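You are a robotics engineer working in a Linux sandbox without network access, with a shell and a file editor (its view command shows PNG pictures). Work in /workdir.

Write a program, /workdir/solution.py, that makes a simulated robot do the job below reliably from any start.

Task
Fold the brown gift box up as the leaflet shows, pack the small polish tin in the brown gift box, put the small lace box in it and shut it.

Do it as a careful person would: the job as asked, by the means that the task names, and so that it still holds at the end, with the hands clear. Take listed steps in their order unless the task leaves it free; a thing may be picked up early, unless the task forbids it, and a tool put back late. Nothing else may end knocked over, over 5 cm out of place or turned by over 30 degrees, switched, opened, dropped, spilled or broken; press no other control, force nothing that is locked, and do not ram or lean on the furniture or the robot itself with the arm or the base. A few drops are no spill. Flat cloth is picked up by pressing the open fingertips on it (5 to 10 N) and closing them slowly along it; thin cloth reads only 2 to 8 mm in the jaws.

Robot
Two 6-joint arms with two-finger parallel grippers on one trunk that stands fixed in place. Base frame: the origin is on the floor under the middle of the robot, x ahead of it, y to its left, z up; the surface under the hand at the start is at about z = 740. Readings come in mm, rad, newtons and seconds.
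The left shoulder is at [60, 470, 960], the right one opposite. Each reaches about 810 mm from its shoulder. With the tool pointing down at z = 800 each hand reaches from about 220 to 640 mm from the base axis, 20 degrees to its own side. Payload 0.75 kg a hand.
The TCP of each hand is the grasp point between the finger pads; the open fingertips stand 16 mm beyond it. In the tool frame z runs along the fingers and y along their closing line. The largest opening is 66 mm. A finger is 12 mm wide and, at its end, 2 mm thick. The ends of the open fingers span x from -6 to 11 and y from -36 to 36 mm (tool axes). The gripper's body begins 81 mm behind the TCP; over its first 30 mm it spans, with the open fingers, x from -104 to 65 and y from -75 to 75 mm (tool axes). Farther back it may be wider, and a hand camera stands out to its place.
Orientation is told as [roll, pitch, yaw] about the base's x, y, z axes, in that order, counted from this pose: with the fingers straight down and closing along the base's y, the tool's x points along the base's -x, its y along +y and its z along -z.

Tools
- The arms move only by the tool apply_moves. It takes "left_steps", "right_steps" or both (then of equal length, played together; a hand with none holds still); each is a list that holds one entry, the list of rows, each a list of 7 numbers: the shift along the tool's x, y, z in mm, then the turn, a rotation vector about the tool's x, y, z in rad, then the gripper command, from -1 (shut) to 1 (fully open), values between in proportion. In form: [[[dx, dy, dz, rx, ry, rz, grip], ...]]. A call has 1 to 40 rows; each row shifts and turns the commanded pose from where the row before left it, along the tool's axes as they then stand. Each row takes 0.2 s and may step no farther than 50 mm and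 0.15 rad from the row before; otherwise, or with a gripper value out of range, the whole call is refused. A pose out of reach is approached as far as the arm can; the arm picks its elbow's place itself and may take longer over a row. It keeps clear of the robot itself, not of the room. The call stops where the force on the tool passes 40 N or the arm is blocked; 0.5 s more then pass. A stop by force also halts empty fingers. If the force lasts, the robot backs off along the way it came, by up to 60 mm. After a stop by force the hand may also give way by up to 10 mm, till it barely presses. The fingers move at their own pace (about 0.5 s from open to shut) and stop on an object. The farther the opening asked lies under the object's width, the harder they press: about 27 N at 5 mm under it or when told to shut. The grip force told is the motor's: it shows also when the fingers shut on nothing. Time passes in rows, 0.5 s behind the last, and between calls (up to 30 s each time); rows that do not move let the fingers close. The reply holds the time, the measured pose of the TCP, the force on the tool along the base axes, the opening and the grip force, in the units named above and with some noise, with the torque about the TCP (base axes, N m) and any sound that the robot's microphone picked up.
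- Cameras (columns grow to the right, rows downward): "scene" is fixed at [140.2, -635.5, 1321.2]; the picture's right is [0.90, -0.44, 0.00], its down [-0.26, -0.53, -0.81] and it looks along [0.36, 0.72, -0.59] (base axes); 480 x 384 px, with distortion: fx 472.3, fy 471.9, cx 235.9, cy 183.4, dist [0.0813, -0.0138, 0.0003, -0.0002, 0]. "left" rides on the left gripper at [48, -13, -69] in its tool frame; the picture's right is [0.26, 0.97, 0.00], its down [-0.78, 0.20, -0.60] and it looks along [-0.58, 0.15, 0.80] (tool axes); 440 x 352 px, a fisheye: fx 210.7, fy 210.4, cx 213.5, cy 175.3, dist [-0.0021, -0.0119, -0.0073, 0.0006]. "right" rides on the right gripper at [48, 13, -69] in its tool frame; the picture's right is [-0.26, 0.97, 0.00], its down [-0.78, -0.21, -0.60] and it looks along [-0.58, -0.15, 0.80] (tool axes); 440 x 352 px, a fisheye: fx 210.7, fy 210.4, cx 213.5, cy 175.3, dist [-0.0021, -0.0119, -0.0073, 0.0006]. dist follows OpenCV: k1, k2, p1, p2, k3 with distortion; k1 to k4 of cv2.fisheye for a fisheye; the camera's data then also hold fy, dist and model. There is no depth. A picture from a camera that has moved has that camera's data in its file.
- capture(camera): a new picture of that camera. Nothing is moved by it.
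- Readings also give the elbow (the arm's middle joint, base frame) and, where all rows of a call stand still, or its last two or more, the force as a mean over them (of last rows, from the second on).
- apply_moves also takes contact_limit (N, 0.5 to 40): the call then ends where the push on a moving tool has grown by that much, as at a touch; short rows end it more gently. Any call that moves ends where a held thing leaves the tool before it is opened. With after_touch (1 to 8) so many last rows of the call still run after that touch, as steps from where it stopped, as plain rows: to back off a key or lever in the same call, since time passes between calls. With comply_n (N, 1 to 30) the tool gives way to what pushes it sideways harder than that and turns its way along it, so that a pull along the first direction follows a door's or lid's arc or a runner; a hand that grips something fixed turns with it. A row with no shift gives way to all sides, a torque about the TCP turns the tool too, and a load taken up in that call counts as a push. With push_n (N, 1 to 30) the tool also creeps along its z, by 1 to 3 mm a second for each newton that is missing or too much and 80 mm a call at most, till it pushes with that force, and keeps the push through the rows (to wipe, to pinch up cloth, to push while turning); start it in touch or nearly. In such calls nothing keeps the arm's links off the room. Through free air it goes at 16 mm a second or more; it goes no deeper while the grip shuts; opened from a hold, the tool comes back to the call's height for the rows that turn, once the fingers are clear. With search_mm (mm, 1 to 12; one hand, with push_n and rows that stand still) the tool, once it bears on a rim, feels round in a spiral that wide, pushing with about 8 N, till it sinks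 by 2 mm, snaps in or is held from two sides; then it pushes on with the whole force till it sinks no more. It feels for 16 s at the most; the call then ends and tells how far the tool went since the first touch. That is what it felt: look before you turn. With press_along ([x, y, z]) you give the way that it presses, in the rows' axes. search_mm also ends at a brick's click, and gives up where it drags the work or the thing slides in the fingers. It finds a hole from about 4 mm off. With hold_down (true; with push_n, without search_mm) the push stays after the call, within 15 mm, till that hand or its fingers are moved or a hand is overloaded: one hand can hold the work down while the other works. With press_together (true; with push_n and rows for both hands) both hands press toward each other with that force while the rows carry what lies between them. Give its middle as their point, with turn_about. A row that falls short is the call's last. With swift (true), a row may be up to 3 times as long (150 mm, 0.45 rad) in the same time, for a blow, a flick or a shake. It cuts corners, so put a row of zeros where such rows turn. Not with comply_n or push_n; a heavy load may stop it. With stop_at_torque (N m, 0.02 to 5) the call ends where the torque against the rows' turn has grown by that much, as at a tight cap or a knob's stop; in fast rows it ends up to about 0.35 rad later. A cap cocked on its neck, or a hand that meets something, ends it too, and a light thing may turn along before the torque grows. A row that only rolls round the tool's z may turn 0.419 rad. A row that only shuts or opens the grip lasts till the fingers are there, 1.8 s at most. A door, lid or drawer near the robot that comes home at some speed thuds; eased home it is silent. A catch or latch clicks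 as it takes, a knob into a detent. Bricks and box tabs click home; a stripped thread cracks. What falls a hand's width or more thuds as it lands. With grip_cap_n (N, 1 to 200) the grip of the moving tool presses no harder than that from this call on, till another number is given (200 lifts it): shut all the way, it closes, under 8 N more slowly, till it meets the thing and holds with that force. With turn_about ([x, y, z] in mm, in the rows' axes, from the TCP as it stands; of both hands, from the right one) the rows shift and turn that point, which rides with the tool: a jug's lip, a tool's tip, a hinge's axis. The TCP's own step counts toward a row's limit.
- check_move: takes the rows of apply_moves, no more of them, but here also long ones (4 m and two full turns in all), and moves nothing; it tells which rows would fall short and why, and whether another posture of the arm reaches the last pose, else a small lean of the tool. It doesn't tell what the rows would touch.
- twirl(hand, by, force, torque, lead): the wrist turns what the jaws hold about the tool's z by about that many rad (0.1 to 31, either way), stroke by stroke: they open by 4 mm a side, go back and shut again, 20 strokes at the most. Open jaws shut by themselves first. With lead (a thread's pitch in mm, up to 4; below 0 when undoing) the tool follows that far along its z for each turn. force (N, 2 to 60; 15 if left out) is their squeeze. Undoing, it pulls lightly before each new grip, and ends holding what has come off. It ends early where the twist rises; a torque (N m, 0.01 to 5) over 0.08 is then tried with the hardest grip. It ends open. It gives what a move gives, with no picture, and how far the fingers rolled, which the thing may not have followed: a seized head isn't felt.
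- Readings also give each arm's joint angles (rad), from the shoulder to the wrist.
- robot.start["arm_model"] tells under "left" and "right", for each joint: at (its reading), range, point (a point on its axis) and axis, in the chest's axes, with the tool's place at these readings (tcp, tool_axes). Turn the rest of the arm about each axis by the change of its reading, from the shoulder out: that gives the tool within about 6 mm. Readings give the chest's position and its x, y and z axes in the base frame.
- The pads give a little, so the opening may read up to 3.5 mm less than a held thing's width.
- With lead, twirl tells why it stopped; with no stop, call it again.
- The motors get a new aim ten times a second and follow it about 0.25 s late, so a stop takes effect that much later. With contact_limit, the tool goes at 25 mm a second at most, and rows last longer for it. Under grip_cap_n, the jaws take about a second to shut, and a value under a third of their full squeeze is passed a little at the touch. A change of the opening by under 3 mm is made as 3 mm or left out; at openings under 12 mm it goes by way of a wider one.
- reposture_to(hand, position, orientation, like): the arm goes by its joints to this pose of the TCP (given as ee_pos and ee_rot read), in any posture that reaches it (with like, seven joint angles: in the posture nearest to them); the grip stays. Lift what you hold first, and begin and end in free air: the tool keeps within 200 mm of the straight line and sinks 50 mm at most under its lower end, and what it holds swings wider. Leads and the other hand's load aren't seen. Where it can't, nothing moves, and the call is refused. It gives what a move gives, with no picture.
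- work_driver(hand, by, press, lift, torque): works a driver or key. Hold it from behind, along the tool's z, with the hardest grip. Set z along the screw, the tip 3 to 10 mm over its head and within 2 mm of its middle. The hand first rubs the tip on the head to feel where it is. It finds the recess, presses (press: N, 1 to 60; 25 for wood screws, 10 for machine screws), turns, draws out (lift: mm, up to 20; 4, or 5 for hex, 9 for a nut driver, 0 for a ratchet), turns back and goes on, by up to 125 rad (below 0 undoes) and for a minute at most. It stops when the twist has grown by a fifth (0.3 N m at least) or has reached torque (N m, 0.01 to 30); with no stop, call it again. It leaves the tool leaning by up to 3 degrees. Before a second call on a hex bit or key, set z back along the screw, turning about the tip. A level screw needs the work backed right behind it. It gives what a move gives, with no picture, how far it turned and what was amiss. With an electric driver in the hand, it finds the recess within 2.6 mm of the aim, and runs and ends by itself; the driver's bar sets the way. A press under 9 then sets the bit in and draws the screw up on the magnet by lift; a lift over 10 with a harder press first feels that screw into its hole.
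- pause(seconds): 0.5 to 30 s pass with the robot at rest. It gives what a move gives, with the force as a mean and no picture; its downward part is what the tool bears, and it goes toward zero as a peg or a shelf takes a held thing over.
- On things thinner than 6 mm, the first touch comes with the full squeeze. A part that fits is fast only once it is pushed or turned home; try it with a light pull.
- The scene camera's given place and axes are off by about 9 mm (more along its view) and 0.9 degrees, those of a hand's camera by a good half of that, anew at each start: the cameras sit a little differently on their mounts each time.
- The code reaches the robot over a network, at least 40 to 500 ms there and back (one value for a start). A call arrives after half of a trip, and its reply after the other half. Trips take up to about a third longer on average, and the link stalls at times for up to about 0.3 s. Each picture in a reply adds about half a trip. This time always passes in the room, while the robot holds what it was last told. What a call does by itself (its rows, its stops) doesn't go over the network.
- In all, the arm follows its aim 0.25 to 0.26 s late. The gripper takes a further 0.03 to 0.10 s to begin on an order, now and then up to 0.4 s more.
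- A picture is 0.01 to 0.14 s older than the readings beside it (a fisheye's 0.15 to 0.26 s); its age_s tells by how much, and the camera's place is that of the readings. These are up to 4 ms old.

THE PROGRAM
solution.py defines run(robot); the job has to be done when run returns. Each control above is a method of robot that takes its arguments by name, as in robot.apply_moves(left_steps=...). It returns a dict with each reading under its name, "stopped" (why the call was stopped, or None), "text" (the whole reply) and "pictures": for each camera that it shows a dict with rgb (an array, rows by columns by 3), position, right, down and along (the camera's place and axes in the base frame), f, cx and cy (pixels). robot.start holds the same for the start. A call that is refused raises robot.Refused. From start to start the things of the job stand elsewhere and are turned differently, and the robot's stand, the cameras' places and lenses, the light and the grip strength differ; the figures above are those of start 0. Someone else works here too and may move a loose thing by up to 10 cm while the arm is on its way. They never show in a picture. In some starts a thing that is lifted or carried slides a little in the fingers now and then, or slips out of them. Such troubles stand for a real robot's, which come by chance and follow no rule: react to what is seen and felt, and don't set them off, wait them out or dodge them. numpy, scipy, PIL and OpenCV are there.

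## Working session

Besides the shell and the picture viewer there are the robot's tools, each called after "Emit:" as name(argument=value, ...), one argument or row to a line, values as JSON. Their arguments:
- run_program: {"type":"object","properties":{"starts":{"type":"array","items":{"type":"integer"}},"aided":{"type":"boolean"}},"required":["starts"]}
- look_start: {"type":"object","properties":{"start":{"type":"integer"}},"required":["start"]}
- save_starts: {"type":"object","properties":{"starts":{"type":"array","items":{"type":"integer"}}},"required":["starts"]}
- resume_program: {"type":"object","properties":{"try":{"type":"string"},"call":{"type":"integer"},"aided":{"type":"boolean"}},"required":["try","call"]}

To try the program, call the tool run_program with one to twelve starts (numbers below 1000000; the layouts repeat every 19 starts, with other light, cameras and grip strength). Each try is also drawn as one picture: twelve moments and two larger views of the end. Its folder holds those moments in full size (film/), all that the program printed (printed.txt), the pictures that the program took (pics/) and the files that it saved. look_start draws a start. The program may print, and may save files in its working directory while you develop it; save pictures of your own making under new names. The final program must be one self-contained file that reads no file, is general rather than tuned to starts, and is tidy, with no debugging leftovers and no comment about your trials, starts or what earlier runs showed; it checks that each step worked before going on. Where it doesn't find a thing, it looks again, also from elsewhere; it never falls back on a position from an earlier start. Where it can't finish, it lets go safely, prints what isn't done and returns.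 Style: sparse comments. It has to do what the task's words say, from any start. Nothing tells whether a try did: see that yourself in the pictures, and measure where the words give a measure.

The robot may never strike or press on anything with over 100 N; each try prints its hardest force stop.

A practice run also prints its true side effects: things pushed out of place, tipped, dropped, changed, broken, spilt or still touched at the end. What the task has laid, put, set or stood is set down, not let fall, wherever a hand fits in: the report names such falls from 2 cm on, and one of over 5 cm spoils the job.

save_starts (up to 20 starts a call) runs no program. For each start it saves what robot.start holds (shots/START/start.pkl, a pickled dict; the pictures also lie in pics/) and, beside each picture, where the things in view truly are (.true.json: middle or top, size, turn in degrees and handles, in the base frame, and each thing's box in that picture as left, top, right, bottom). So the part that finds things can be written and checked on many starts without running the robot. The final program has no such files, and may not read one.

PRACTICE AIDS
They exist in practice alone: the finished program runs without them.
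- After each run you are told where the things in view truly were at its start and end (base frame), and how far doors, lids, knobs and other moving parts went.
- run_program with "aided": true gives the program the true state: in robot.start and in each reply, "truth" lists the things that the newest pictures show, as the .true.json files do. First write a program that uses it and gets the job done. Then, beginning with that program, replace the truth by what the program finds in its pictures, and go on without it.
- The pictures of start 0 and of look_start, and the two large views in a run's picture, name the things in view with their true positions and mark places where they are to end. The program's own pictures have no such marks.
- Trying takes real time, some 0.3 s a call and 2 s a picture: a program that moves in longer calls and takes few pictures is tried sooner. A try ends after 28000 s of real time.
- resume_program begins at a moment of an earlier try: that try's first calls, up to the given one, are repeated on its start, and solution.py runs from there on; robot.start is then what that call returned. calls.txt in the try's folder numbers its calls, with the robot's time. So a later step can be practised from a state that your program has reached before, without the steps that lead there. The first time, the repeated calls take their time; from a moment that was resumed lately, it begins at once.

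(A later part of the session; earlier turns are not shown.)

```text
truly, parts that move: brown gift box back wall turns from 90 (shut) to 0 (open) degrees: -0 at the start, -0 to -0 on the way, -0 at the end; brown gift box left back ear turns from 90 (shut) to 0 (open) degrees: 0 at the start, 0 to 0 on the way, 0 at the end; brown gift box lid turns from 90 (shut) to 0 (open) degrees: -0 at the start, -0 to -0 on the way, -0 at the end; brown gift box left lid wing turns from 90 (shut) to 0 (open) degrees: 0 at the start, 0 to 0 on the way, 0 at the end; brown gift box left side turns from 90 (shut) to 0 (open) degrees: 0 at the start, 0 to 0 on the way, 0 at the end; brown gift box right back ear turns from 90 (shut) to 0 (open) degrees: 0 at the start, 0 to 0 on the way, 0 at the end; brown gift box right lid wing turns from 90 (shut) to 0 (open) degrees: 0 at the start, 0 to 0 on the way, 0 at the end; brown gift box lid flap turns from 90 (shut) to 0 (open) degrees: 0 at the start, 0 to 0 on the way, 0 at the end
carry: the tin is not in the jaws
making room: the tin is nowhere to be seen; once more
carry: the tin is not where it was

start 168: the program ran to its end; ended at 2095 s after 582 calls; force stops 0; side effects: none; picture: runs/076_start168/film.png
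truly, at the start (base frame, mm): brown gift box middle [447.0, -213.0, 741.0], turned 123.0 degrees; small polish tin middle [449.0, 9.0, 749.0], turned -134.0 degrees; brown gift box inside top [445.0, -213.0, 743.0], turned 123.0 degrees; small lace box middle [533.0, 60.0, 749.0], turned -125.0 degrees; brown gift box back wall middle [371.0, -262.0, 741.0], turned to -0.0 degrees (shut 90.0, open 0.0); brown gift box right back ear middle [310.0, -170.0, 741.0], turned to 0.0 degrees (shut 90.0, open 0.0); brown gift box right side middle [386.0, -120.0, 741.0], turned to 0.0 degrees (shut 90.0, open 0.0); brown gift box lid middle [299.0, -309.0, 741.0], turned to -0.0 degrees (shut 90.0, open 0.0); brown gift box right lid wing middle [242.0, -227.0, 741.0], turned to 0.0 degrees (shut 90.0, open 0.0); brown gift box left back ear middle [432.0, -354.0, 741.0], turned to 0.0 degrees (shut 90.0, open 0.0); brown gift box front wall middle [522.0, -163.0, 741.0], turned to -0.0 degrees (shut 90.0, open 0.0); brown gift box right front ear middle [463.0, -69.0, 741.0], turned to -0.0 degrees (shut 90.0, open 0.0); brown gift box left side middle [507.0, -305.0, 741.0], turned to 0.0 degrees (shut 90.0, open 0.0); brown gift box left lid wing middle [352.0, -394.0, 741.0], turned to 0.0 degrees (shut 90.0, open 0.0); brown gift box wall top middle [545.0, -148.0, 741.0], turned to -0.0 degrees (shut 90.0, open 0.0); brown gift box lid flap middle [232.0, -354.0, 741.0], turned to 0.0 degrees (shut 90.0, open 0.0)
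truly, at the end (base frame, mm): brown gift box right side middle [392.0, 47.0, 766.0], turned to 89.7 degrees (shut 90.0, open 0.0); brown gift box right lid wing middle [398.0, 38.0, 769.0], turned to 102.5 degrees (shut 90.0, open 0.0); brown gift box wall top middle [499.0, 64.0, 790.0], turned to 88.4 degrees (shut 90.0, open 0.0); brown gift box lid middle [467.0, 1.0, 787.0], turned to 95.0 degrees (shut 90.0, open 0.0); brown gift box back wall middle [439.0, -53.0, 766.0], turned to 87.6 degrees (shut 90.0, open 0.0); brown gift box inner wall middle [497.0, 61.0, 766.0], turned to 90.8 degrees (shut 90.0, open 0.0); brown gift box front wall middle [500.0, 67.0, 766.0], turned to 89.4 degrees (shut 90.0, open 0.0); brown gift box lid flap middle [495.0, 57.0, 764.0], turned to 84.7 degrees (shut 90.0, open 0.0); brown gift box left side middle [547.0, -32.0, 766.0], turned to 89.9 degrees (shut 90.0, open 0.0); shoe cream jar middle [660.0, 125.0, 766.0], turned -130.0 degrees; leaflet middle [647.0, -382.0, 873.0], turned -130.0 degrees; shoe cream jar middle [720.0, 65.0, 766.0], turned -145.0 degrees
truly, parts that move: brown gift box back wall turns from 90 (shut) to 0 (open) degrees: -0 at the start, -2.4 to 90.6 on the way, 87.6 at the end; brown gift box right back ear turns from 90 (shut) to 0 (open) degrees: 0 at the start, -72.6 to 154.5 on the way, 89.4 at the end; brown gift box right side turns from 90 (shut) to 0 (open) degrees: 0 at the start, 0 to 158.9 on the way, 89.7 at the end; brown gift box lid turns from 90 (shut) to 0 (open) degrees: -0 at the start, -0.1 to 95 on the way, 95 at the end; brown gift box right lid wing turns from 90 (shut) to 0 (open) degrees: 0 at the start, 0 to 172 on the way, 102.5 at the end; brown gift box left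 back ear turns from 90 (shut) to 0 (open) degrees: 0 at the start, -34.6 to 153.3 on the way, 89.4 at the end; brown gift box front wall turns from 90 (shut) to 0 (open) degrees: -0 at the start, -0.2 to 90.4 on the way, 89.4 at the end; brown gift box right front ear turns from 90 (shut) to 0 (open) degrees: -0 at the start, -72.7 to 155.1 on the way, 89.6 at the end
carry: stopped in row 9 (right hand): the held thing left the tool; the commanded pose is now the measured one

start 179: the program ran to its end; ended at 2054 s after 651 calls; force stops 4, the hardest at 54 N; side effects: none; picture: runs/076_start179/film.png
truly, at the start (base frame, mm): brown gift box middle [418.0, -239.0, 741.0], turned 143.0 degrees; small polish tin middle [519.0, 4.0, 749.0], turned -115.0 degrees; brown gift box inside top [417.0, -241.0, 743.0], turned 143.0 degrees; small lace box middle [620.0, -72.0, 749.0], turned -119.0 degrees; brown gift box left back ear middle [452.0, -378.0, 741.0], turned to 0.0 degrees (shut 90.0, open 0.0); leaflet middle [550.0, -515.0, 873.0], turned -138.0 degrees; brown gift box left lid wing middle [390.0, -442.0, 741.0], turned to 0.0 degrees (shut 90.0, open 0.0); brown gift box back wall middle [363.0, -312.0, 741.0], turned to -0.0 degrees (shut 90.0, open 0.0); brown gift box lid middle [312.0, -380.0, 741.0], turned to -0.0 degrees (shut 90.0, open 0.0); brown gift box left side middle [506.0, -306.0, 741.0], turned to 0.0 degrees (shut 90.0, open 0.0); brown gift box lid flap middle [263.0, -444.0, 741.0], turned to 0.0 degrees (shut 90.0, open 0.0); brown gift box right lid wing middle [230.0, -322.0, 741.0], turned to 0.0 degrees (shut 90.0, open 0.0); brown gift box right back ear middle [275.0, -245.0, 741.0], turned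 to 0.0 degrees (shut 90.0, open 0.0); brown gift box left front ear middle [562.0, -232.0, 741.0], turned to -0.0 degrees (shut 90.0, open 0.0); brown gift box right side middle [330.0, -172.0, 741.0], turned to 0.0 degrees (shut 90.0, open 0.0); brown gift box front wall middle [473.0, -167.0, 741.0], turned to -0.0 degrees (shut 90.0, open 0.0)
truly, at the end (base frame, mm): brown gift box right lid wing middle [417.0, -21.0, 769.0], turned to 93.3 degrees (shut 90.0, open 0.0); brown gift box right side middle [413.0, -14.0, 766.0], turned to 90.2 degrees (shut 90.0, open 0.0); brown gift box wall top middle [517.0, 14.0, 790.0], turned to 88.4 degrees (shut 90.0, open 0.0); brown gift box lid middle [492.0, -52.0, 787.0], turned to 94.8 degrees (shut 90.0, open 0.0); brown gift box back wall middle [470.0, -108.0, 766.0], turned to 87.5 degrees (shut 90.0, open 0.0); brown gift box inner wall middle [515.0, 11.0, 766.0], turned to 90.8 degrees (shut 90.0, open 0.0); brown gift box front wall middle [518.0, 18.0, 766.0], turned to 89.4 degrees (shut 90.0, open 0.0); brown gift box lid flap middle [514.0, 7.0, 765.0], turned to 84.8 degrees (shut 90.0, open 0.0); brown gift box left side middle [574.0, -75.0, 766.0], turned to 91.6 degrees (shut 90.0, open 0.0); shoe cream jar middle [660.0, 54.0, 766.0], turned -130.0 degrees; leaflet middle [550.0, -515.0, 873.0], turned -138.0 degrees; shoe cream jar middle [720.0, -6.0, 766.0], turned -145.0 degrees; foot rest middle [738.0, 97.0, 753.0], turned -45.0 degrees
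truly, parts that move: brown gift box left back ear turns from 90 (shut) to 0 (open) degrees: 0 at the start, -52.2 to 154.8 on the way, 89.5 at the end; brown gift box left lid wing turns from 90 (shut) to 0 (open) degrees: 0 at the start, 0 to 158.2 on the way, 93.9 at the end; brown gift box back wall turns from 90 (shut) to 0 (open) degrees: -0 at the start, -1.7 to 90.6 on the way, 87.5 at the end; brown gift box lid turns from 90 (shut) to 0 (open) degrees: -0 at the start, -0 to 94.8 on the way, 94.8 at the end; brown gift box left side turns from 90 (shut) to 0 (open) degrees: 0 at the start, 0 to 152.8 on the way, 91.6 at the end; brown gift box lid flap turns from 90 (shut) to 0 (open) degrees: 0 at the start, 0 to 122.9 on the way, 84.8 at the end; brown gift box right lid wing turns from 90 (shut) to 0 (open) degrees: 0 at the start, 0 to 157.3 on the way, 93.3 at the end; brown gift box right back ear turns from 90 (shut) to 0 (open) degrees: 0 at the start, -71.9 to 154.6 on the way, 89.4 at the end
crease: stopped in row 6 (right hand): the force on the tool passed its limit at 40 N (the readings are from after the stop); the commanded pose is now the measured one
crease: stopped in row 5 (right hand): the force on the tool passed its limit at 54 N (the readings are from after the stop); the commanded pose is now the measured one
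crease: stopped in row 4 (right hand): the force on the tool passed its limit at 47 N (the readings are from after the stop); the commanded pose is now the measured one
crease: stopped in row 4 (right hand): the force on the tool passed its limit at 46 N (the readings are from after the stop); the commanded pose is now the measured one
folding the left lid wing: it did not take; once more

start 187: the program ran to its end; ended at 2202 s after 724 calls; force stops 7, the hardest at 44 N; side effects: none; picture: runs/076_start187/film.png
truly, at the start (base frame, mm): brown gift box middle [446.0, -213.0, 741.0], turned 123.0 degrees; small polish tin middle [449.0, 9.0, 749.0], turned -134.0 degrees; brown gift box inside top [445.0, -214.0, 743.0], turned 123.0 degrees; small lace box middle [533.0, 60.0, 749.0], turned -125.0 degrees; brown gift box back wall middle [371.0, -263.0, 741.0], turned to -0.0 degrees (shut 90.0, open 0.0); brown gift box left back ear middle [432.0, -355.0, 741.0], turned to 0.0 degrees (shut 90.0, open 0.0); brown gift box lid middle [299.0, -309.0, 741.0], turned to -0.0 degrees (shut 90.0, open 0.0); brown gift box left side middle [507.0, -305.0, 741.0], turned to 0.0 degrees (shut 90.0, open 0.0); brown gift box left lid wing middle [352.0, -395.0, 741.0], turned to 0.0 degrees (shut 90.0, open 0.0); brown gift box right back ear middle [310.0, -170.0, 741.0], turned to 0.0 degrees (shut 90.0, open 0.0); brown gift box right side middle [386.0, -120.0, 741.0], turned to 0.0 degrees (shut 90.0, open 0.0); brown gift box front wall middle [522.0, -163.0, 741.0], turned to -0.0 degrees (shut 90.0, open 0.0); brown gift box right lid wing middle [242.0, -228.0, 741.0], turned to 0.0 degrees (shut 90.0, open 0.0); leaflet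 middle [646.0, -382.0, 873.0], turned -130.0 degrees; brown gift box left front ear middle [584.0, -254.0, 741.0], turned to -0.0 degrees (shut 90.0, open 0.0); brown gift box wall top middle [545.0, -148.0, 741.0], turned to -0.0 degrees (shut 90.0, open 0.0)
truly, at the end (base frame, mm): brown gift box right side middle [381.0, 30.0, 766.0], turned to 89.6 degrees (shut 90.0, open 0.0); brown gift box right lid wing middle [386.0, 22.0, 769.0], turned to 100.8 degrees (shut 90.0, open 0.0); brown gift box wall top middle [487.0, 49.0, 790.0], turned to 85.0 degrees (shut 90.0, open 0.0); brown gift box lid middle [456.0, -14.0, 787.0], turned to 94.9 degrees (shut 90.0, open 0.0); brown gift box back wall middle [429.0, -68.0, 766.0], turned to 87.6 degrees (shut 90.0, open 0.0); brown gift box inner wall middle [485.0, 46.0, 766.0], turned to 94.1 degrees (shut 90.0, open 0.0); brown gift box front wall middle [488.0, 52.0, 766.0], turned to 89.4 degrees (shut 90.0, open 0.0); brown gift box lid flap middle [483.0, 42.0, 765.0], turned to 84.8 degrees (shut 90.0, open 0.0); brown gift box left side middle [537.0, -46.0, 766.0], turned to 89.6 degrees (shut 90.0, open 0.0); shoe cream jar middle [660.0, 125.0, 766.0], turned -130.0 degrees; leaflet middle [654.0, -382.0, 873.0], turned -129.0 degrees; shoe cream jar middle [720.0, 65.0, 766.0], turned -145.0 degrees
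truly, parts that move: brown gift box back wall turns from 90 (shut) to 0 (open) degrees: -0 at the start, -2.2 to 90.6 on the way, 87.6 at the end; brown gift box left back ear turns from 90 (shut) to 0 (open) degrees: 0 at the start, -73.5 to 153.6 on the way, 89.4 at the end; brown gift box lid turns from 90 (shut) to 0 (open) degrees: -0 at the start, -0.8 to 94.9 on the way, 94.9 at the end; brown gift box left side turns from 90 (shut) to 0 (open) degrees: 0 at the start, 0 to 159.2 on the way, 89.6 at the end; brown gift box left lid wing turns from 90 (shut) to 0 (open) degrees: 0 at the start, 0 to 160.3 on the way, 95.4 at the end; brown gift box right back ear turns from 90 (shut) to 0 (open) degrees: 0 at the start, -74.9 to 154.9 on the way, 89.4 at the end; brown gift box right side turns from 90 (shut) to 0 (open) degrees: 0 at the start, 0 to 159.7 on the way, 89.6 at the end; brown gift box front wall turns from 90 (shut) to 0 (open) degrees: -0 at the start, -0.1 to 90.5 on the way, 89.4 at the end
lift_lid: stopped in row 5 (right hand): the force on the tool passed its limit at 44 N (the readings are from after the stop); the commanded pose is now the measured one
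lift_lid: stopped in row 5 (right hand): the force on the tool passed its limit at 40 N (the readings are from after the stop); the commanded pose is now the measured one
lift_lid: stopped in row 5 (right hand): the force on the tool passed its limit at 40 N (the readings are from after the stop); the commanded pose is now the measured one
lift_lid: stopped in row 5 (right hand): the force on the tool passed its limit at 44 N (the readings are from after the stop); the commanded pose is now the measured one
raising the lid: it did not take; once more
lift_lid: stopped in row 5 (right hand): the force on the tool passed its limit at 40 N (the readings are from after the stop); the commanded pose is now the measured one
lift_lid: stopped in row 5 (right hand): the force on the tool passed its limit at 40 N (the readings are from after the stop); the commanded pose is now the measured one
lift_lid: stopped in row 5 (right hand): the force on the tool passed its limit at 40 N (the readings are from after the stop); the commanded pose is now the measured one
carry: the tin is not in the jaws

start 147: the program ran to its end; ended at 1522 s after 483 calls; force stops 0; side effects: none; picture: runs/076_start147/film.png
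truly, at the start (base frame, mm): brown gift box middle [400.0, 22.0, 741.0], turned 156.0 degrees; small polish tin middle [379.0, 288.0, 749.0], turned -45.0 degrees; brown gift box inside top [400.0, 20.0, 743.0], turned 156.0 degrees; small lace box middle [524.0, 310.0, 749.0], turned -80.0 degrees; brown gift box right back ear middle [263.0, -15.0, 741.0], turned to 0.0 degrees (shut 90.0, open 0.0); brown gift box right side middle [299.0, 67.0, 741.0], turned to -0.0 degrees (shut 90.0, open 0.0); brown gift box back wall middle [363.0, -61.0, 741.0], turned to -0.0 degrees (shut 90.0, open 0.0); shoe cream jar middle [378.0, 455.0, 766.0], turned -85.0 degrees; shoe cream jar middle [463.0, 455.0, 766.0], turned -100.0 degrees; brown gift box right lid wing middle [236.0, -101.0, 741.0], turned to 0.0 degrees (shut 90.0, open 0.0); brown gift box lid middle [328.0, -139.0, 741.0], turned to -0.0 degrees (shut 90.0, open 0.0); brown gift box right front ear middle [337.0, 151.0, 741.0], turned to -0.0 degrees (shut 90.0, open 0.0); shoe cream jar middle [548.0, 455.0, 766.0], turned -70.0 degrees; brown gift box inner wall middle [460.0, 154.0, 741.0], turned to -0.0 degrees (shut 90.0, open 0.0); brown gift box front wall middle [437.0, 104.0, 741.0], turned to -0.0 degrees (shut 90.0, open 0.0); brown gift box wall top middle [449.0, 129.0, 741.0], turned to -0.0 degrees (shut 90.0, open 0.0)
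truly, at the end (base frame, mm): brown gift box right lid wing middle [342.0, 97.0, 771.0], turned to 97.8 degrees (shut 90.0, open 0.0); brown gift box right side middle [339.0, 104.0, 766.0], turned to 91.4 degrees (shut 90.0, open 0.0); brown gift box lid middle [406.0, 50.0, 788.0], turned to 93.4 degrees (shut 90.0, open 0.0); brown gift box wall top middle [446.0, 108.0, 790.0], turned to 87.2 degrees (shut 90.0, open 0.0); brown gift box back wall middle [372.0, 0.0, 766.0], turned to 87.5 degrees (shut 90.0, open 0.0); brown gift box inner wall middle [444.0, 105.0, 766.0], turned to 91.9 degrees (shut 90.0, open 0.0); brown gift box front wall middle [448.0, 111.0, 766.0], turned to 89.4 degrees (shut 90.0, open 0.0); brown gift box left lid wing middle [474.0, 7.0, 771.0], turned to 96.0 degrees (shut 90.0, open 0.0); brown gift box left side middle [482.0, 7.0, 766.0], turned to 89.3 degrees (shut 90.0, open 0.0); shoe cream jar middle [378.0, 455.0, 766.0], turned -85.0 degrees; shoe cream jar middle [463.0, 455.0, 766.0], turned -100.0 degrees; shoe cream jar middle [548.0, 455.0, 766.0], turned -70.0 degrees
truly, parts that move: brown gift box right back ear turns from 90 (shut) to 0 (open) degrees: 0 at the start, -74.2 to 156 on the way, 89.5 at the end; brown gift box right side turns from 90 (shut) to 0 (open) degrees: -0 at the start, -0 to 159.4 on the way, 91.4 at the end; brown gift box back wall turns from 90 (shut) to 0 (open) degrees: -0 at the start, -1.7 to 90.6 on the way, 87.5 at the end; brown gift box right lid wing turns from 90 (shut) to 0 (open) degrees: 0 at the start, 0 to 164.4 on the way, 97.8 at the end; brown gift box lid turns from 90 (shut) to 0 (open) degrees: -0 at the start, -0.1 to 93.4 on the way, 93.4 at the end; brown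 gift box right front ear turns from 90 (shut) to 0 (open) degrees: -0 at the start, -74.2 to 155.1 on the way, 89.6 at the end; brown gift box inner wall turns from 90 (shut) to 0 (open) degrees: -0 at the start, -0 to 111.7 on the way, 91.9 at the end; brown gift box front wall turns from 90 (shut) to 0 (open) degrees: -0 at the start, -0 to 90.5 on the way, 89.4 at the end

start 148: the program ran to its end; ended at 1675 s after 490 calls; force stops 0; side effects: none; picture: runs/076_start148/film.png
truly, at the start (base frame, mm): brown gift box middle [468.0, 44.0, 741.0], turned 164.0 degrees; small polish tin middle [379.0, 289.0, 749.0], turned -85.0 degrees; brown gift box inside top [468.0, 43.0, 743.0], turned 164.0 degrees; small lace box middle [497.0, 310.0, 749.0], turned -95.0 degrees; brown gift box right back ear middle [337.0, -11.0, 741.0], turned to 0.0 degrees (shut 90.0, open 0.0); brown gift box right side middle [362.0, 76.0, 741.0], turned to 0.0 degrees (shut 90.0, open 0.0); brown gift box right lid wing middle [322.0, -99.0, 741.0], turned to 0.0 degrees (shut 90.0, open 0.0); brown gift box right front ear middle [388.0, 164.0, 741.0], turned to -0.0 degrees (shut 90.0, open 0.0); brown gift box back wall middle [443.0, -43.0, 741.0], turned to -0.0 degrees (shut 90.0, open 0.0); brown gift box lid middle [418.0, -125.0, 741.0], turned to -0.0 degrees (shut 90.0, open 0.0); shoe cream jar middle [378.0, 455.0, 766.0], turned -85.0 degrees; brown gift box inner wall middle [509.0, 184.0, 741.0], turned to -0.0 degrees (shut 90.0, open 0.0); brown gift box wall top middle [502.0, 158.0, 741.0], turned to -0.0 degrees (shut 90.0, open 0.0); brown gift box lid flap middle [396.0, -202.0, 741.0], turned to 0.0 degrees (shut 90.0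, open 0.0); shoe cream jar middle [463.0, 455.0, 766.0], turned -100.0 degrees; brown gift box front wall middle [494.0, 132.0, 741.0], turned to -0.0 degrees (shut 90.0, open 0.0)
truly, at the end (base frame, mm): brown gift box right lid wing middle [337.0, 99.0, 769.0], turned to 91.6 degrees (shut 90.0, open 0.0); brown gift box right side middle [336.0, 106.0, 766.0], turned to 89.8 degrees (shut 90.0, open 0.0); brown gift box wall top middle [443.0, 109.0, 790.0], turned to 82.8 degrees (shut 90.0, open 0.0); brown gift box lid middle [403.0, 51.0, 787.0], turned to 94.8 degrees (shut 90.0, open 0.0); brown gift box back wall middle [368.0, 1.0, 766.0], turned to 87.5 degrees (shut 90.0, open 0.0); brown gift box inner wall middle [441.0, 105.0, 767.0], turned to 96.3 degrees (shut 90.0, open 0.0); brown gift box front wall middle [445.0, 111.0, 766.0], turned to 89.4 degrees (shut 90.0, open 0.0); brown gift box left lid wing middle [472.0, 5.0, 769.0], turned to 88.5 degrees (shut 90.0, open 0.0); brown gift box left side middle [478.0, 7.0, 766.0], turned to 89.6 degrees (shut 90.0, open 0.0); shoe cream jar middle [378.0, 455.0, 766.0], turned -85.0 degrees; shoe cream jar middle [463.0, 455.0, 766.0], turned -100.0 degrees; shoe cream jar middle [548.0, 455.0, 766.0], turned -70.0 degrees
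truly, parts that move: brown gift box right back ear turns from 90 (shut) to 0 (open) degrees: 0 at the start, -70.5 to 154.4 on the way, 89.4 at the end; brown gift box right side turns from 90 (shut) to 0 (open) degrees: 0 at the start, 0 to 158.3 on the way, 89.8 at the end; brown gift box right lid wing turns from 90 (shut) to 0 (open) degrees: 0 at the start, 0 to 155 on the way, 91.6 at the end; brown gift box right front ear turns from 90 (shut) to 0 (open) degrees: -0 at the start, -70.6 to 156.7 on the way, 89.6 at the end; brown gift box back wall turns from 90 (shut) to 0 (open) degrees: -0 at the start, -1.8 to 90.6 on the way, 87.5 at the end; brown gift box lid turns from 90 (shut) to 0 (open) degrees: -0 at the start, -0.2 to 94.8 on the way, 94.8 at the end; brown gift box inner wall turns from 90 (shut) to 0 (open) degrees: -0 at the start, -0 to 111.9 on the way, 96.3 at the end; brown gift box wall top turns from 90 (shut) to 0 (open) degrees: -0 at the start, -0 to 97.7 on the way, 82.8 at the end

start 150: the program ran to its end; ended at 1678 s after 461 calls; force stops 0; side effects: none; picture: runs/076_start150/film.png
truly, at the start (base frame, mm): brown gift box middle [373.0, 41.0, 741.0], turned 172.0 degrees; small polish tin middle [352.0, 292.0, 749.0], turned -102.0 degrees; brown gift box inside top [372.0, 39.0, 743.0], turned 172.0 degrees; small lace box middle [564.0, 259.0, 749.0], turned -104.0 degrees; brown gift box back wall middle [360.0, -49.0, 741.0], turned to -0.0 degrees (shut 90.0, open 0.0); brown gift box right back ear middle [251.0, -33.0, 741.0], turned to 0.0 degrees (shut 90.0, open 0.0); brown gift box lid middle [348.0, -134.0, 741.0], turned to -0.0 degrees (shut 90.0, open 0.0); brown gift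 box right side middle [263.0, 56.0, 741.0], turned to -0.0 degrees (shut 90.0, open 0.0); brown gift box left back ear middle [469.0, -64.0, 741.0], turned to 0.0 degrees (shut 90.0, open 0.0); brown gift box left side middle [482.0, 25.0, 741.0], turned to -0.0 degrees (shut 90.0, open 0.0); brown gift box right lid wing middle [249.0, -123.0, 741.0], turned to 0.0 degrees (shut 90.0, open 0.0); brown gift box front wall middle [385.0, 131.0, 741.0], turned to -0.0 degrees (shut 90.0, open 0.0); brown gift box left lid wing middle [446.0, -151.0, 741.0], turned to 0.0 degrees (shut 90.0, open 0.0); brown gift box wall top middle [389.0, 158.0, 741.0], turned to -0.0 degrees (shut 90.0, open 0.0); brown gift box right front ear middle [276.0, 148.0, 741.0], turned to -0.0 degrees (shut 90.0, open 0.0); brown gift box lid flap middle [337.0, -214.0, 741.0], turned to 0.0 degrees (shut 90.0, open 0.0)
truly, at the end (base frame, mm): brown gift box right side middle [335.0, 112.0, 766.0], turned to 91.4 degrees (shut 90.0, open 0.0); brown gift box back wall middle [366.0, 7.0, 766.0], turned to 87.5 degrees (shut 90.0, open 0.0); brown gift box lid middle [401.0, 56.0, 788.0], turned to 93.8 degrees (shut 90.0, open 0.0); brown gift box wall top middle [442.0, 114.0, 790.0], turned to 87.1 degrees (shut 90.0, open 0.0); brown gift box inner wall middle [440.0, 111.0, 766.0], turned to 92.0 degrees (shut 90.0, open 0.0); brown gift box front wall middle [444.0, 117.0, 766.0], turned to 89.4 degrees (shut 90.0, open 0.0); brown gift box left side middle [476.0, 12.0, 766.0], turned to 91.3 degrees (shut 90.0, open 0.0); shoe cream jar middle [378.0, 455.0, 766.0], turned -85.0 degrees; shoe cream jar middle [463.0, 455.0, 766.0], turned -100.0 degrees; shoe cream jar middle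 [548.0, 455.0, 766.0], turned -70.0 degrees; foot rest middle [403.0, 540.0, 753.0], turned 0.0 degrees
truly, parts that move: brown gift box back wall turns from 90 (shut) to 0 (open) degrees: -0 at the start, -1.7 to 90.6 on the way, 87.5 at the end; brown gift box right back ear turns from 90 (shut) to 0 (open) degrees: 0 at the start, -72.9 to 154.5 on the way, 89.5 at the end; brown gift box lid turns from 90 (shut) to 0 (open) degrees: -0 at the start, -0.8 to 93.8 on the way, 93.8 at the end; brown gift box right side turns from 90 (shut) to 0 (open) degrees: -0 at the start, -0 to 159 on the way, 91.4 at the end; brown gift box left back ear turns from 90 (shut) to 0 (open) degrees: 0 at the start, -50.8 to 153.3 on the way, 89.5 at the end; brown gift box left side turns from 90 (shut) to 0 (open) degrees: -0 at the start, -0 to 152.3 on the way, 91.3 at the end; brown gift box right lid wing turns from 90 (shut) to 0 (open) degrees: 0 at the start, 0 to 160.9 on the way, 95.6 at the end; brown gift box front wall turns from 90 (shut) to 0 (open) degrees: -0 at the start, -0 to 90.5 on the way, 89.4 at the end

start 151: the program ran to its end; ended at 1488 s after 444 calls; force stops 0; side effects: none; picture: runs/076_start151/film.png
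truly, at the start (base frame, mm): brown gift box middle [473.0, 57.0, 741.0], turned -172.0 degrees; small polish tin middle [339.0, 291.0, 749.0], turned -99.0 degrees; brown gift box inside top [473.0, 56.0, 743.0], turned -172.0 degrees; small lace box middle [448.0, 306.0, 749.0], turned -81.0 degrees; shoe cream jar middle [378.0, 455.0, 766.0], turned -85.0 degrees; shoe cream jar middle [463.0, 455.0, 766.0], turned -100.0 degrees; foot rest middle [403.0, 540.0, 753.0], turned 0.0 degrees; shoe cream jar middle [548.0, 455.0, 766.0], turned -70.0 degrees; thumb nut middle [528.0, 540.0, 747.0], turned 0.0 degrees; top rail middle [463.0, 630.0, 751.0], turned 0.0 degrees; brown gift box right side middle [363.0, 43.0, 741.0], turned to 0.0 degrees (shut 90.0, open 0.0); brown gift box right back ear middle [375.0, -47.0, 741.0], turned to 0.0 degrees (shut 90.0, open 0.0); thumb nut middle [588.0, 540.0, 747.0], turned 0.0 degrees; brown gift box right front ear middle [351.0, 134.0, 741.0], turned to -0.0 degrees (shut 90.0, open 0.0); brown gift box right lid wing middle [397.0, -134.0, 741.0], turned to 0.0 degrees (shut 90.0, open 0.0); brown gift box inner wall middle [453.0, 201.0, 741.0], turned to -0.0 degrees (shut 90.0, open 0.0)
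truly, at the end (base frame, mm): brown gift box middle [398.0, 70.0, 741.0], turned 168.0 degrees; brown gift box right lid wing middle [321.0, 82.0, 771.0], turned to 101.5 degrees (shut 90.0, open 0.0); brown gift box wall top middle [412.0, 133.0, 790.0], turned to 85.8 degrees (shut 90.0, open 0.0); brown gift box right side middle [314.0, 88.0, 766.0], turned to 89.4 degrees (shut 90.0, open 0.0); brown gift box lid middle [397.0, 64.0, 788.0], turned to 93.5 degrees (shut 90.0, open 0.0); brown gift box front wall middle [412.0, 136.0, 766.0], turned to 89.4 degrees (shut 90.0, open 0.0); brown gift box inner wall middle [411.0, 129.0, 766.0], turned to 93.4 degrees (shut 90.0, open 0.0); brown gift box back wall middle [384.0, 4.0, 766.0], turned to 87.5 degrees (shut 90.0, open 0.0); brown gift box left side middle [483.0, 53.0, 766.0], turned to 90.5 degrees (shut 90.0, open 0.0); shoe cream jar middle [378.0, 455.0, 766.0], turned -85.0 degrees; shoe cream jar middle [463.0, 455.0, 766.0], turned -100.0 degrees; shoe cream jar middle [548.0, 455.0, 766.0], turned -70.0 degrees; foot rest middle [403.0, 540.0, 753.0], turned 0.0 degrees
truly, parts that move: brown gift box right side turns from 90 (shut) to 0 (open) degrees: 0 at the start, 0 to 157 on the way, 89.4 at the end; brown gift box right back ear turns from 90 (shut) to 0 (open) degrees: 0 at the start, -66.4 to 154.6 on the way, 89.4 at the end; brown gift box right front ear turns from 90 (shut) to 0 (open) degrees: -0 at the start, -66.5 to 155.4 on the way, 89.6 at the end; brown gift box right lid wing turns from 90 (shut) to 0 (open) degrees: 0 at the start, 0 to 170.8 on the way, 101.5 at the end; brown gift box inner wall turns from 90 (shut) to 0 (open) degrees: -0 at the start, -0 to 111.4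 on the way, 93.4 at the end; brown gift box back wall turns from 90 (shut) to 0 (open) degrees: -0 at the start, -2.1 to 90.6 on the way, 87.5 at the end; brown gift box wall top turns from 90 (shut) to 0 (open) degrees: -0 at the start, -0 to 97.4 on the way, 85.8 at the end; brown gift box front wall turns from 90 (shut) to 0 (open) degrees: -0 at the start, -0 to 90.5 on the way, 89.4 at the end
```

```bash
cd /workdir; cp -r src old/src_run76; cat runs/076_start160/log.txt | cut -c1-200; cat runs/076_start160/printed.txt
```

```text
== finding the things call 0 t=0 cpu=1
38 calibrated 16 (array([ 0.7,  0.2, -0. , -1.8, -0.5,  5. ]), array([-2.2,  4.9,  5.2])) (array([ 0.1, -0. ,  0.1, -0.5, -0.3,  2.3]), array([ 2. , -2. , -6.4])) | x=418 y=-239 yaw=143
38 locate lace box [621.1 -68.8 740. ] [0.98, 0.98, 0.98] | #15 true [620. -72. 749.] yaw -119.0
38 locate tin [518.1   5.2 740. ] [0.65, 0.87, 0.92] | #15 true [519.   4. 749.] yaw -115.0
38 scene [ 550. -515.  746.] [-304, 226] 12 | 
== making room call 38 t=145 cpu=50
38 tin right 9.3 [-100.  320.  150.   24.] | 
41 spot tin [518.1   5.2 740. ] 0.97 | #16 true [519.   4. 749.] yaw -115.0
46 gripped 0.0 Re[ 0 -4  2] | 
46 TROUBLE the tin is not in the jaws Re[ 0 -4  2] | 
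55 fit 2 () 0.94 1539 815.0 | #18 d(-1 0 0.1)  | 
57 locate tin [759.1 -18.8 740. ] [0.35] | #19 true [537. -12. 766.] yaw -122.0
59 locate tin [758. -20. 740.] [0.35, 0.55] | #20 true [537. -12. 766.] yaw -122.0
61 locate tin [758. -20. 740.] [-0.03, 0.35, 0.55] | #21 true [537. -12. 766.] yaw -122.0
63 locate tin [758. -20. 740.] [0.0, 0.34, 0.54] | #22 true [537. -12. 766.] yaw -122.0
65 locate tin [758. -20. 740.] [0.0, 0.35, 0.55] Re[-2 -4  0] | #23 true [537. -12. 766.] yaw -122.0
67 locate tin [758. -20. 740.] [0.0, 0.34, 0.54] Le[1 0 3] | #24 true [537. -12. 766.] yaw -122.0
69 locate tin [758. -22. 740.] [0.0, 0.29, 0.53] Le[1 0 4] | #25 true [537. -12. 766.] yaw -122.0
71 locate tin [758. -22. 740.] [0.0, 0.27, 0.53] Le[1 0 5] | #26 true [537. -12. 766.] yaw -122.0
73 locate tin [ 841. -433.  740.] [0.0, 0.02, 0.05] Le[1 0 5] Re[-6 -2  1] | #27 true [537. -12. 766.] yaw -122.0
75 locate tin [ 636. -213.  740.] [0.01, 0.03, 0.05] Le[1 0 6] | #28 true [537. -12. 766.] yaw -122.0
75 INSIST the tin is nowhere to be seen Le[1 0 6] | 
85 fit 2 () 0.94 1524 810.0 | #30 d(-1 0 0.1)  | 
85 tin right 9.3 [-100.  320.  150.   24.] | 
88 spot tin [613.1 -83.8 740. ] 0.24 | #31 true [537. -12. 766.] yaw -122.0
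88 TROUBLE the tin is not where it was | 
98 fit 2 () 0.94 1529 814.0 | #33 d(-1 0 0.0)  | 
100 locate tin [760.1 -18.8 740. ] [0.43] | #34 true [537. -12. 766.] yaw -122.0
102 locate tin [758. -20. 740.] [0.44, 0.54] | #35 true [537. -12. 766.] yaw -122.0
104 locate tin [758. -20. 740.] [-0.02, 0.44, 0.54] | #36 true [537. -12. 766.] yaw -122.0
106 locate tin [758. -20. 740.] [0.0, 0.42, 0.54] | #37 true [537. -12. 766.] yaw -122.0
108 locate tin [758. -20. 740.] [0.0, 0.44, 0.54] | #38 true [537. -12. 766.] yaw -122.0
110 locate tin [758. -20. 740.] [0.0, 0.42, 0.54] | #39 true [537. -12. 766.] yaw -122.0
112 locate tin [759. -22. 740.] [0.0, 0.34, 0.54] Le[ 1 -2  3] | #40 true [537. -12. 766.] yaw -122.0
114 locate tin [758. -22. 740.] [0.0, 0.31, 0.54] Le[ 1 -2  4] | #41 true [537. -12. 766.] yaw -122.0
116 locate tin [ 871. -433.  740.] [0.01, 0.02, 0.05] Le[ 1 -2  5] | #42 true [537. -12. 766.] yaw -122.0
118 locate tin [ 685. -254.  740.] [0.0, 0.04, 0.04] Le[ 1 -2  5] | #43 true [537. -12. 766.] yaw -122.0
Traceback (most recent call last):
  File "/tmp/all.py", line 2156, in insist
    step(*details)
    ~~~~^^^^^^^^^^
  File "/tmp/all.py", line 2128, in clear_space
    self.transfer(name, self.lay_bys, lambda name: norm(self.things[name][0] - place) > 110)
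    ~~~~~~~~~~~~~^^^^^^^^^^^^^^^^^^^^^^^^^^^^^^^^^^^^^^^^^^^^^^^^^^^^^^^^^^^^^^^^^^^^^^^^^^^
  File "/tmp/all.py", line 2116, in transfer
    self.locate(name, self.things[name][0])
    ~~~~~~~~~~~^^^^^^^^^^^^^^^^^^^^^^^^^^^^
  File "/tmp/all.py", line 1066, in locate
    raise Trouble(f'the {name} is nowhere to be seen')
dev.Trouble: the tin is nowhere to be seen

During handling of the above exception, another exception occurred:

Traceback (most recent call last):
  File "/tmp/all.py", line 2164, in insist
    step(*details)
    ~~~~^^^^^^^^^^
  File "/tmp/all.py", line 2128, in clear_space
    self.transfer(name, self.lay_bys, lambda name: norm(self.things[name][0] - place) > 110)
    ~~~~~~~~~~~~~^^^^^^^^^^^^^^^^^^^^^^^^^^^^^^^^^^^^^^^^^^^^^^^^^^^^^^^^^^^^^^^^^^^^^^^^^^^
  File "/tmp/all.py", line 2116, in transfer
    self.locate(name, self.things[name][0])
    ~~~~~~~~~~~^^^^^^^^^^^^^^^^^^^^^^^^^^^^
  File "/tmp/all.py", line 1066, in locate
    raise Trouble(f'the {name} is nowhere to be seen')
dev.Trouble: the tin is nowhere to be seen
carry: the tin is not in the jaws
making room: the tin is nowhere to be seen; once more
carry: the tin is not where it was
```

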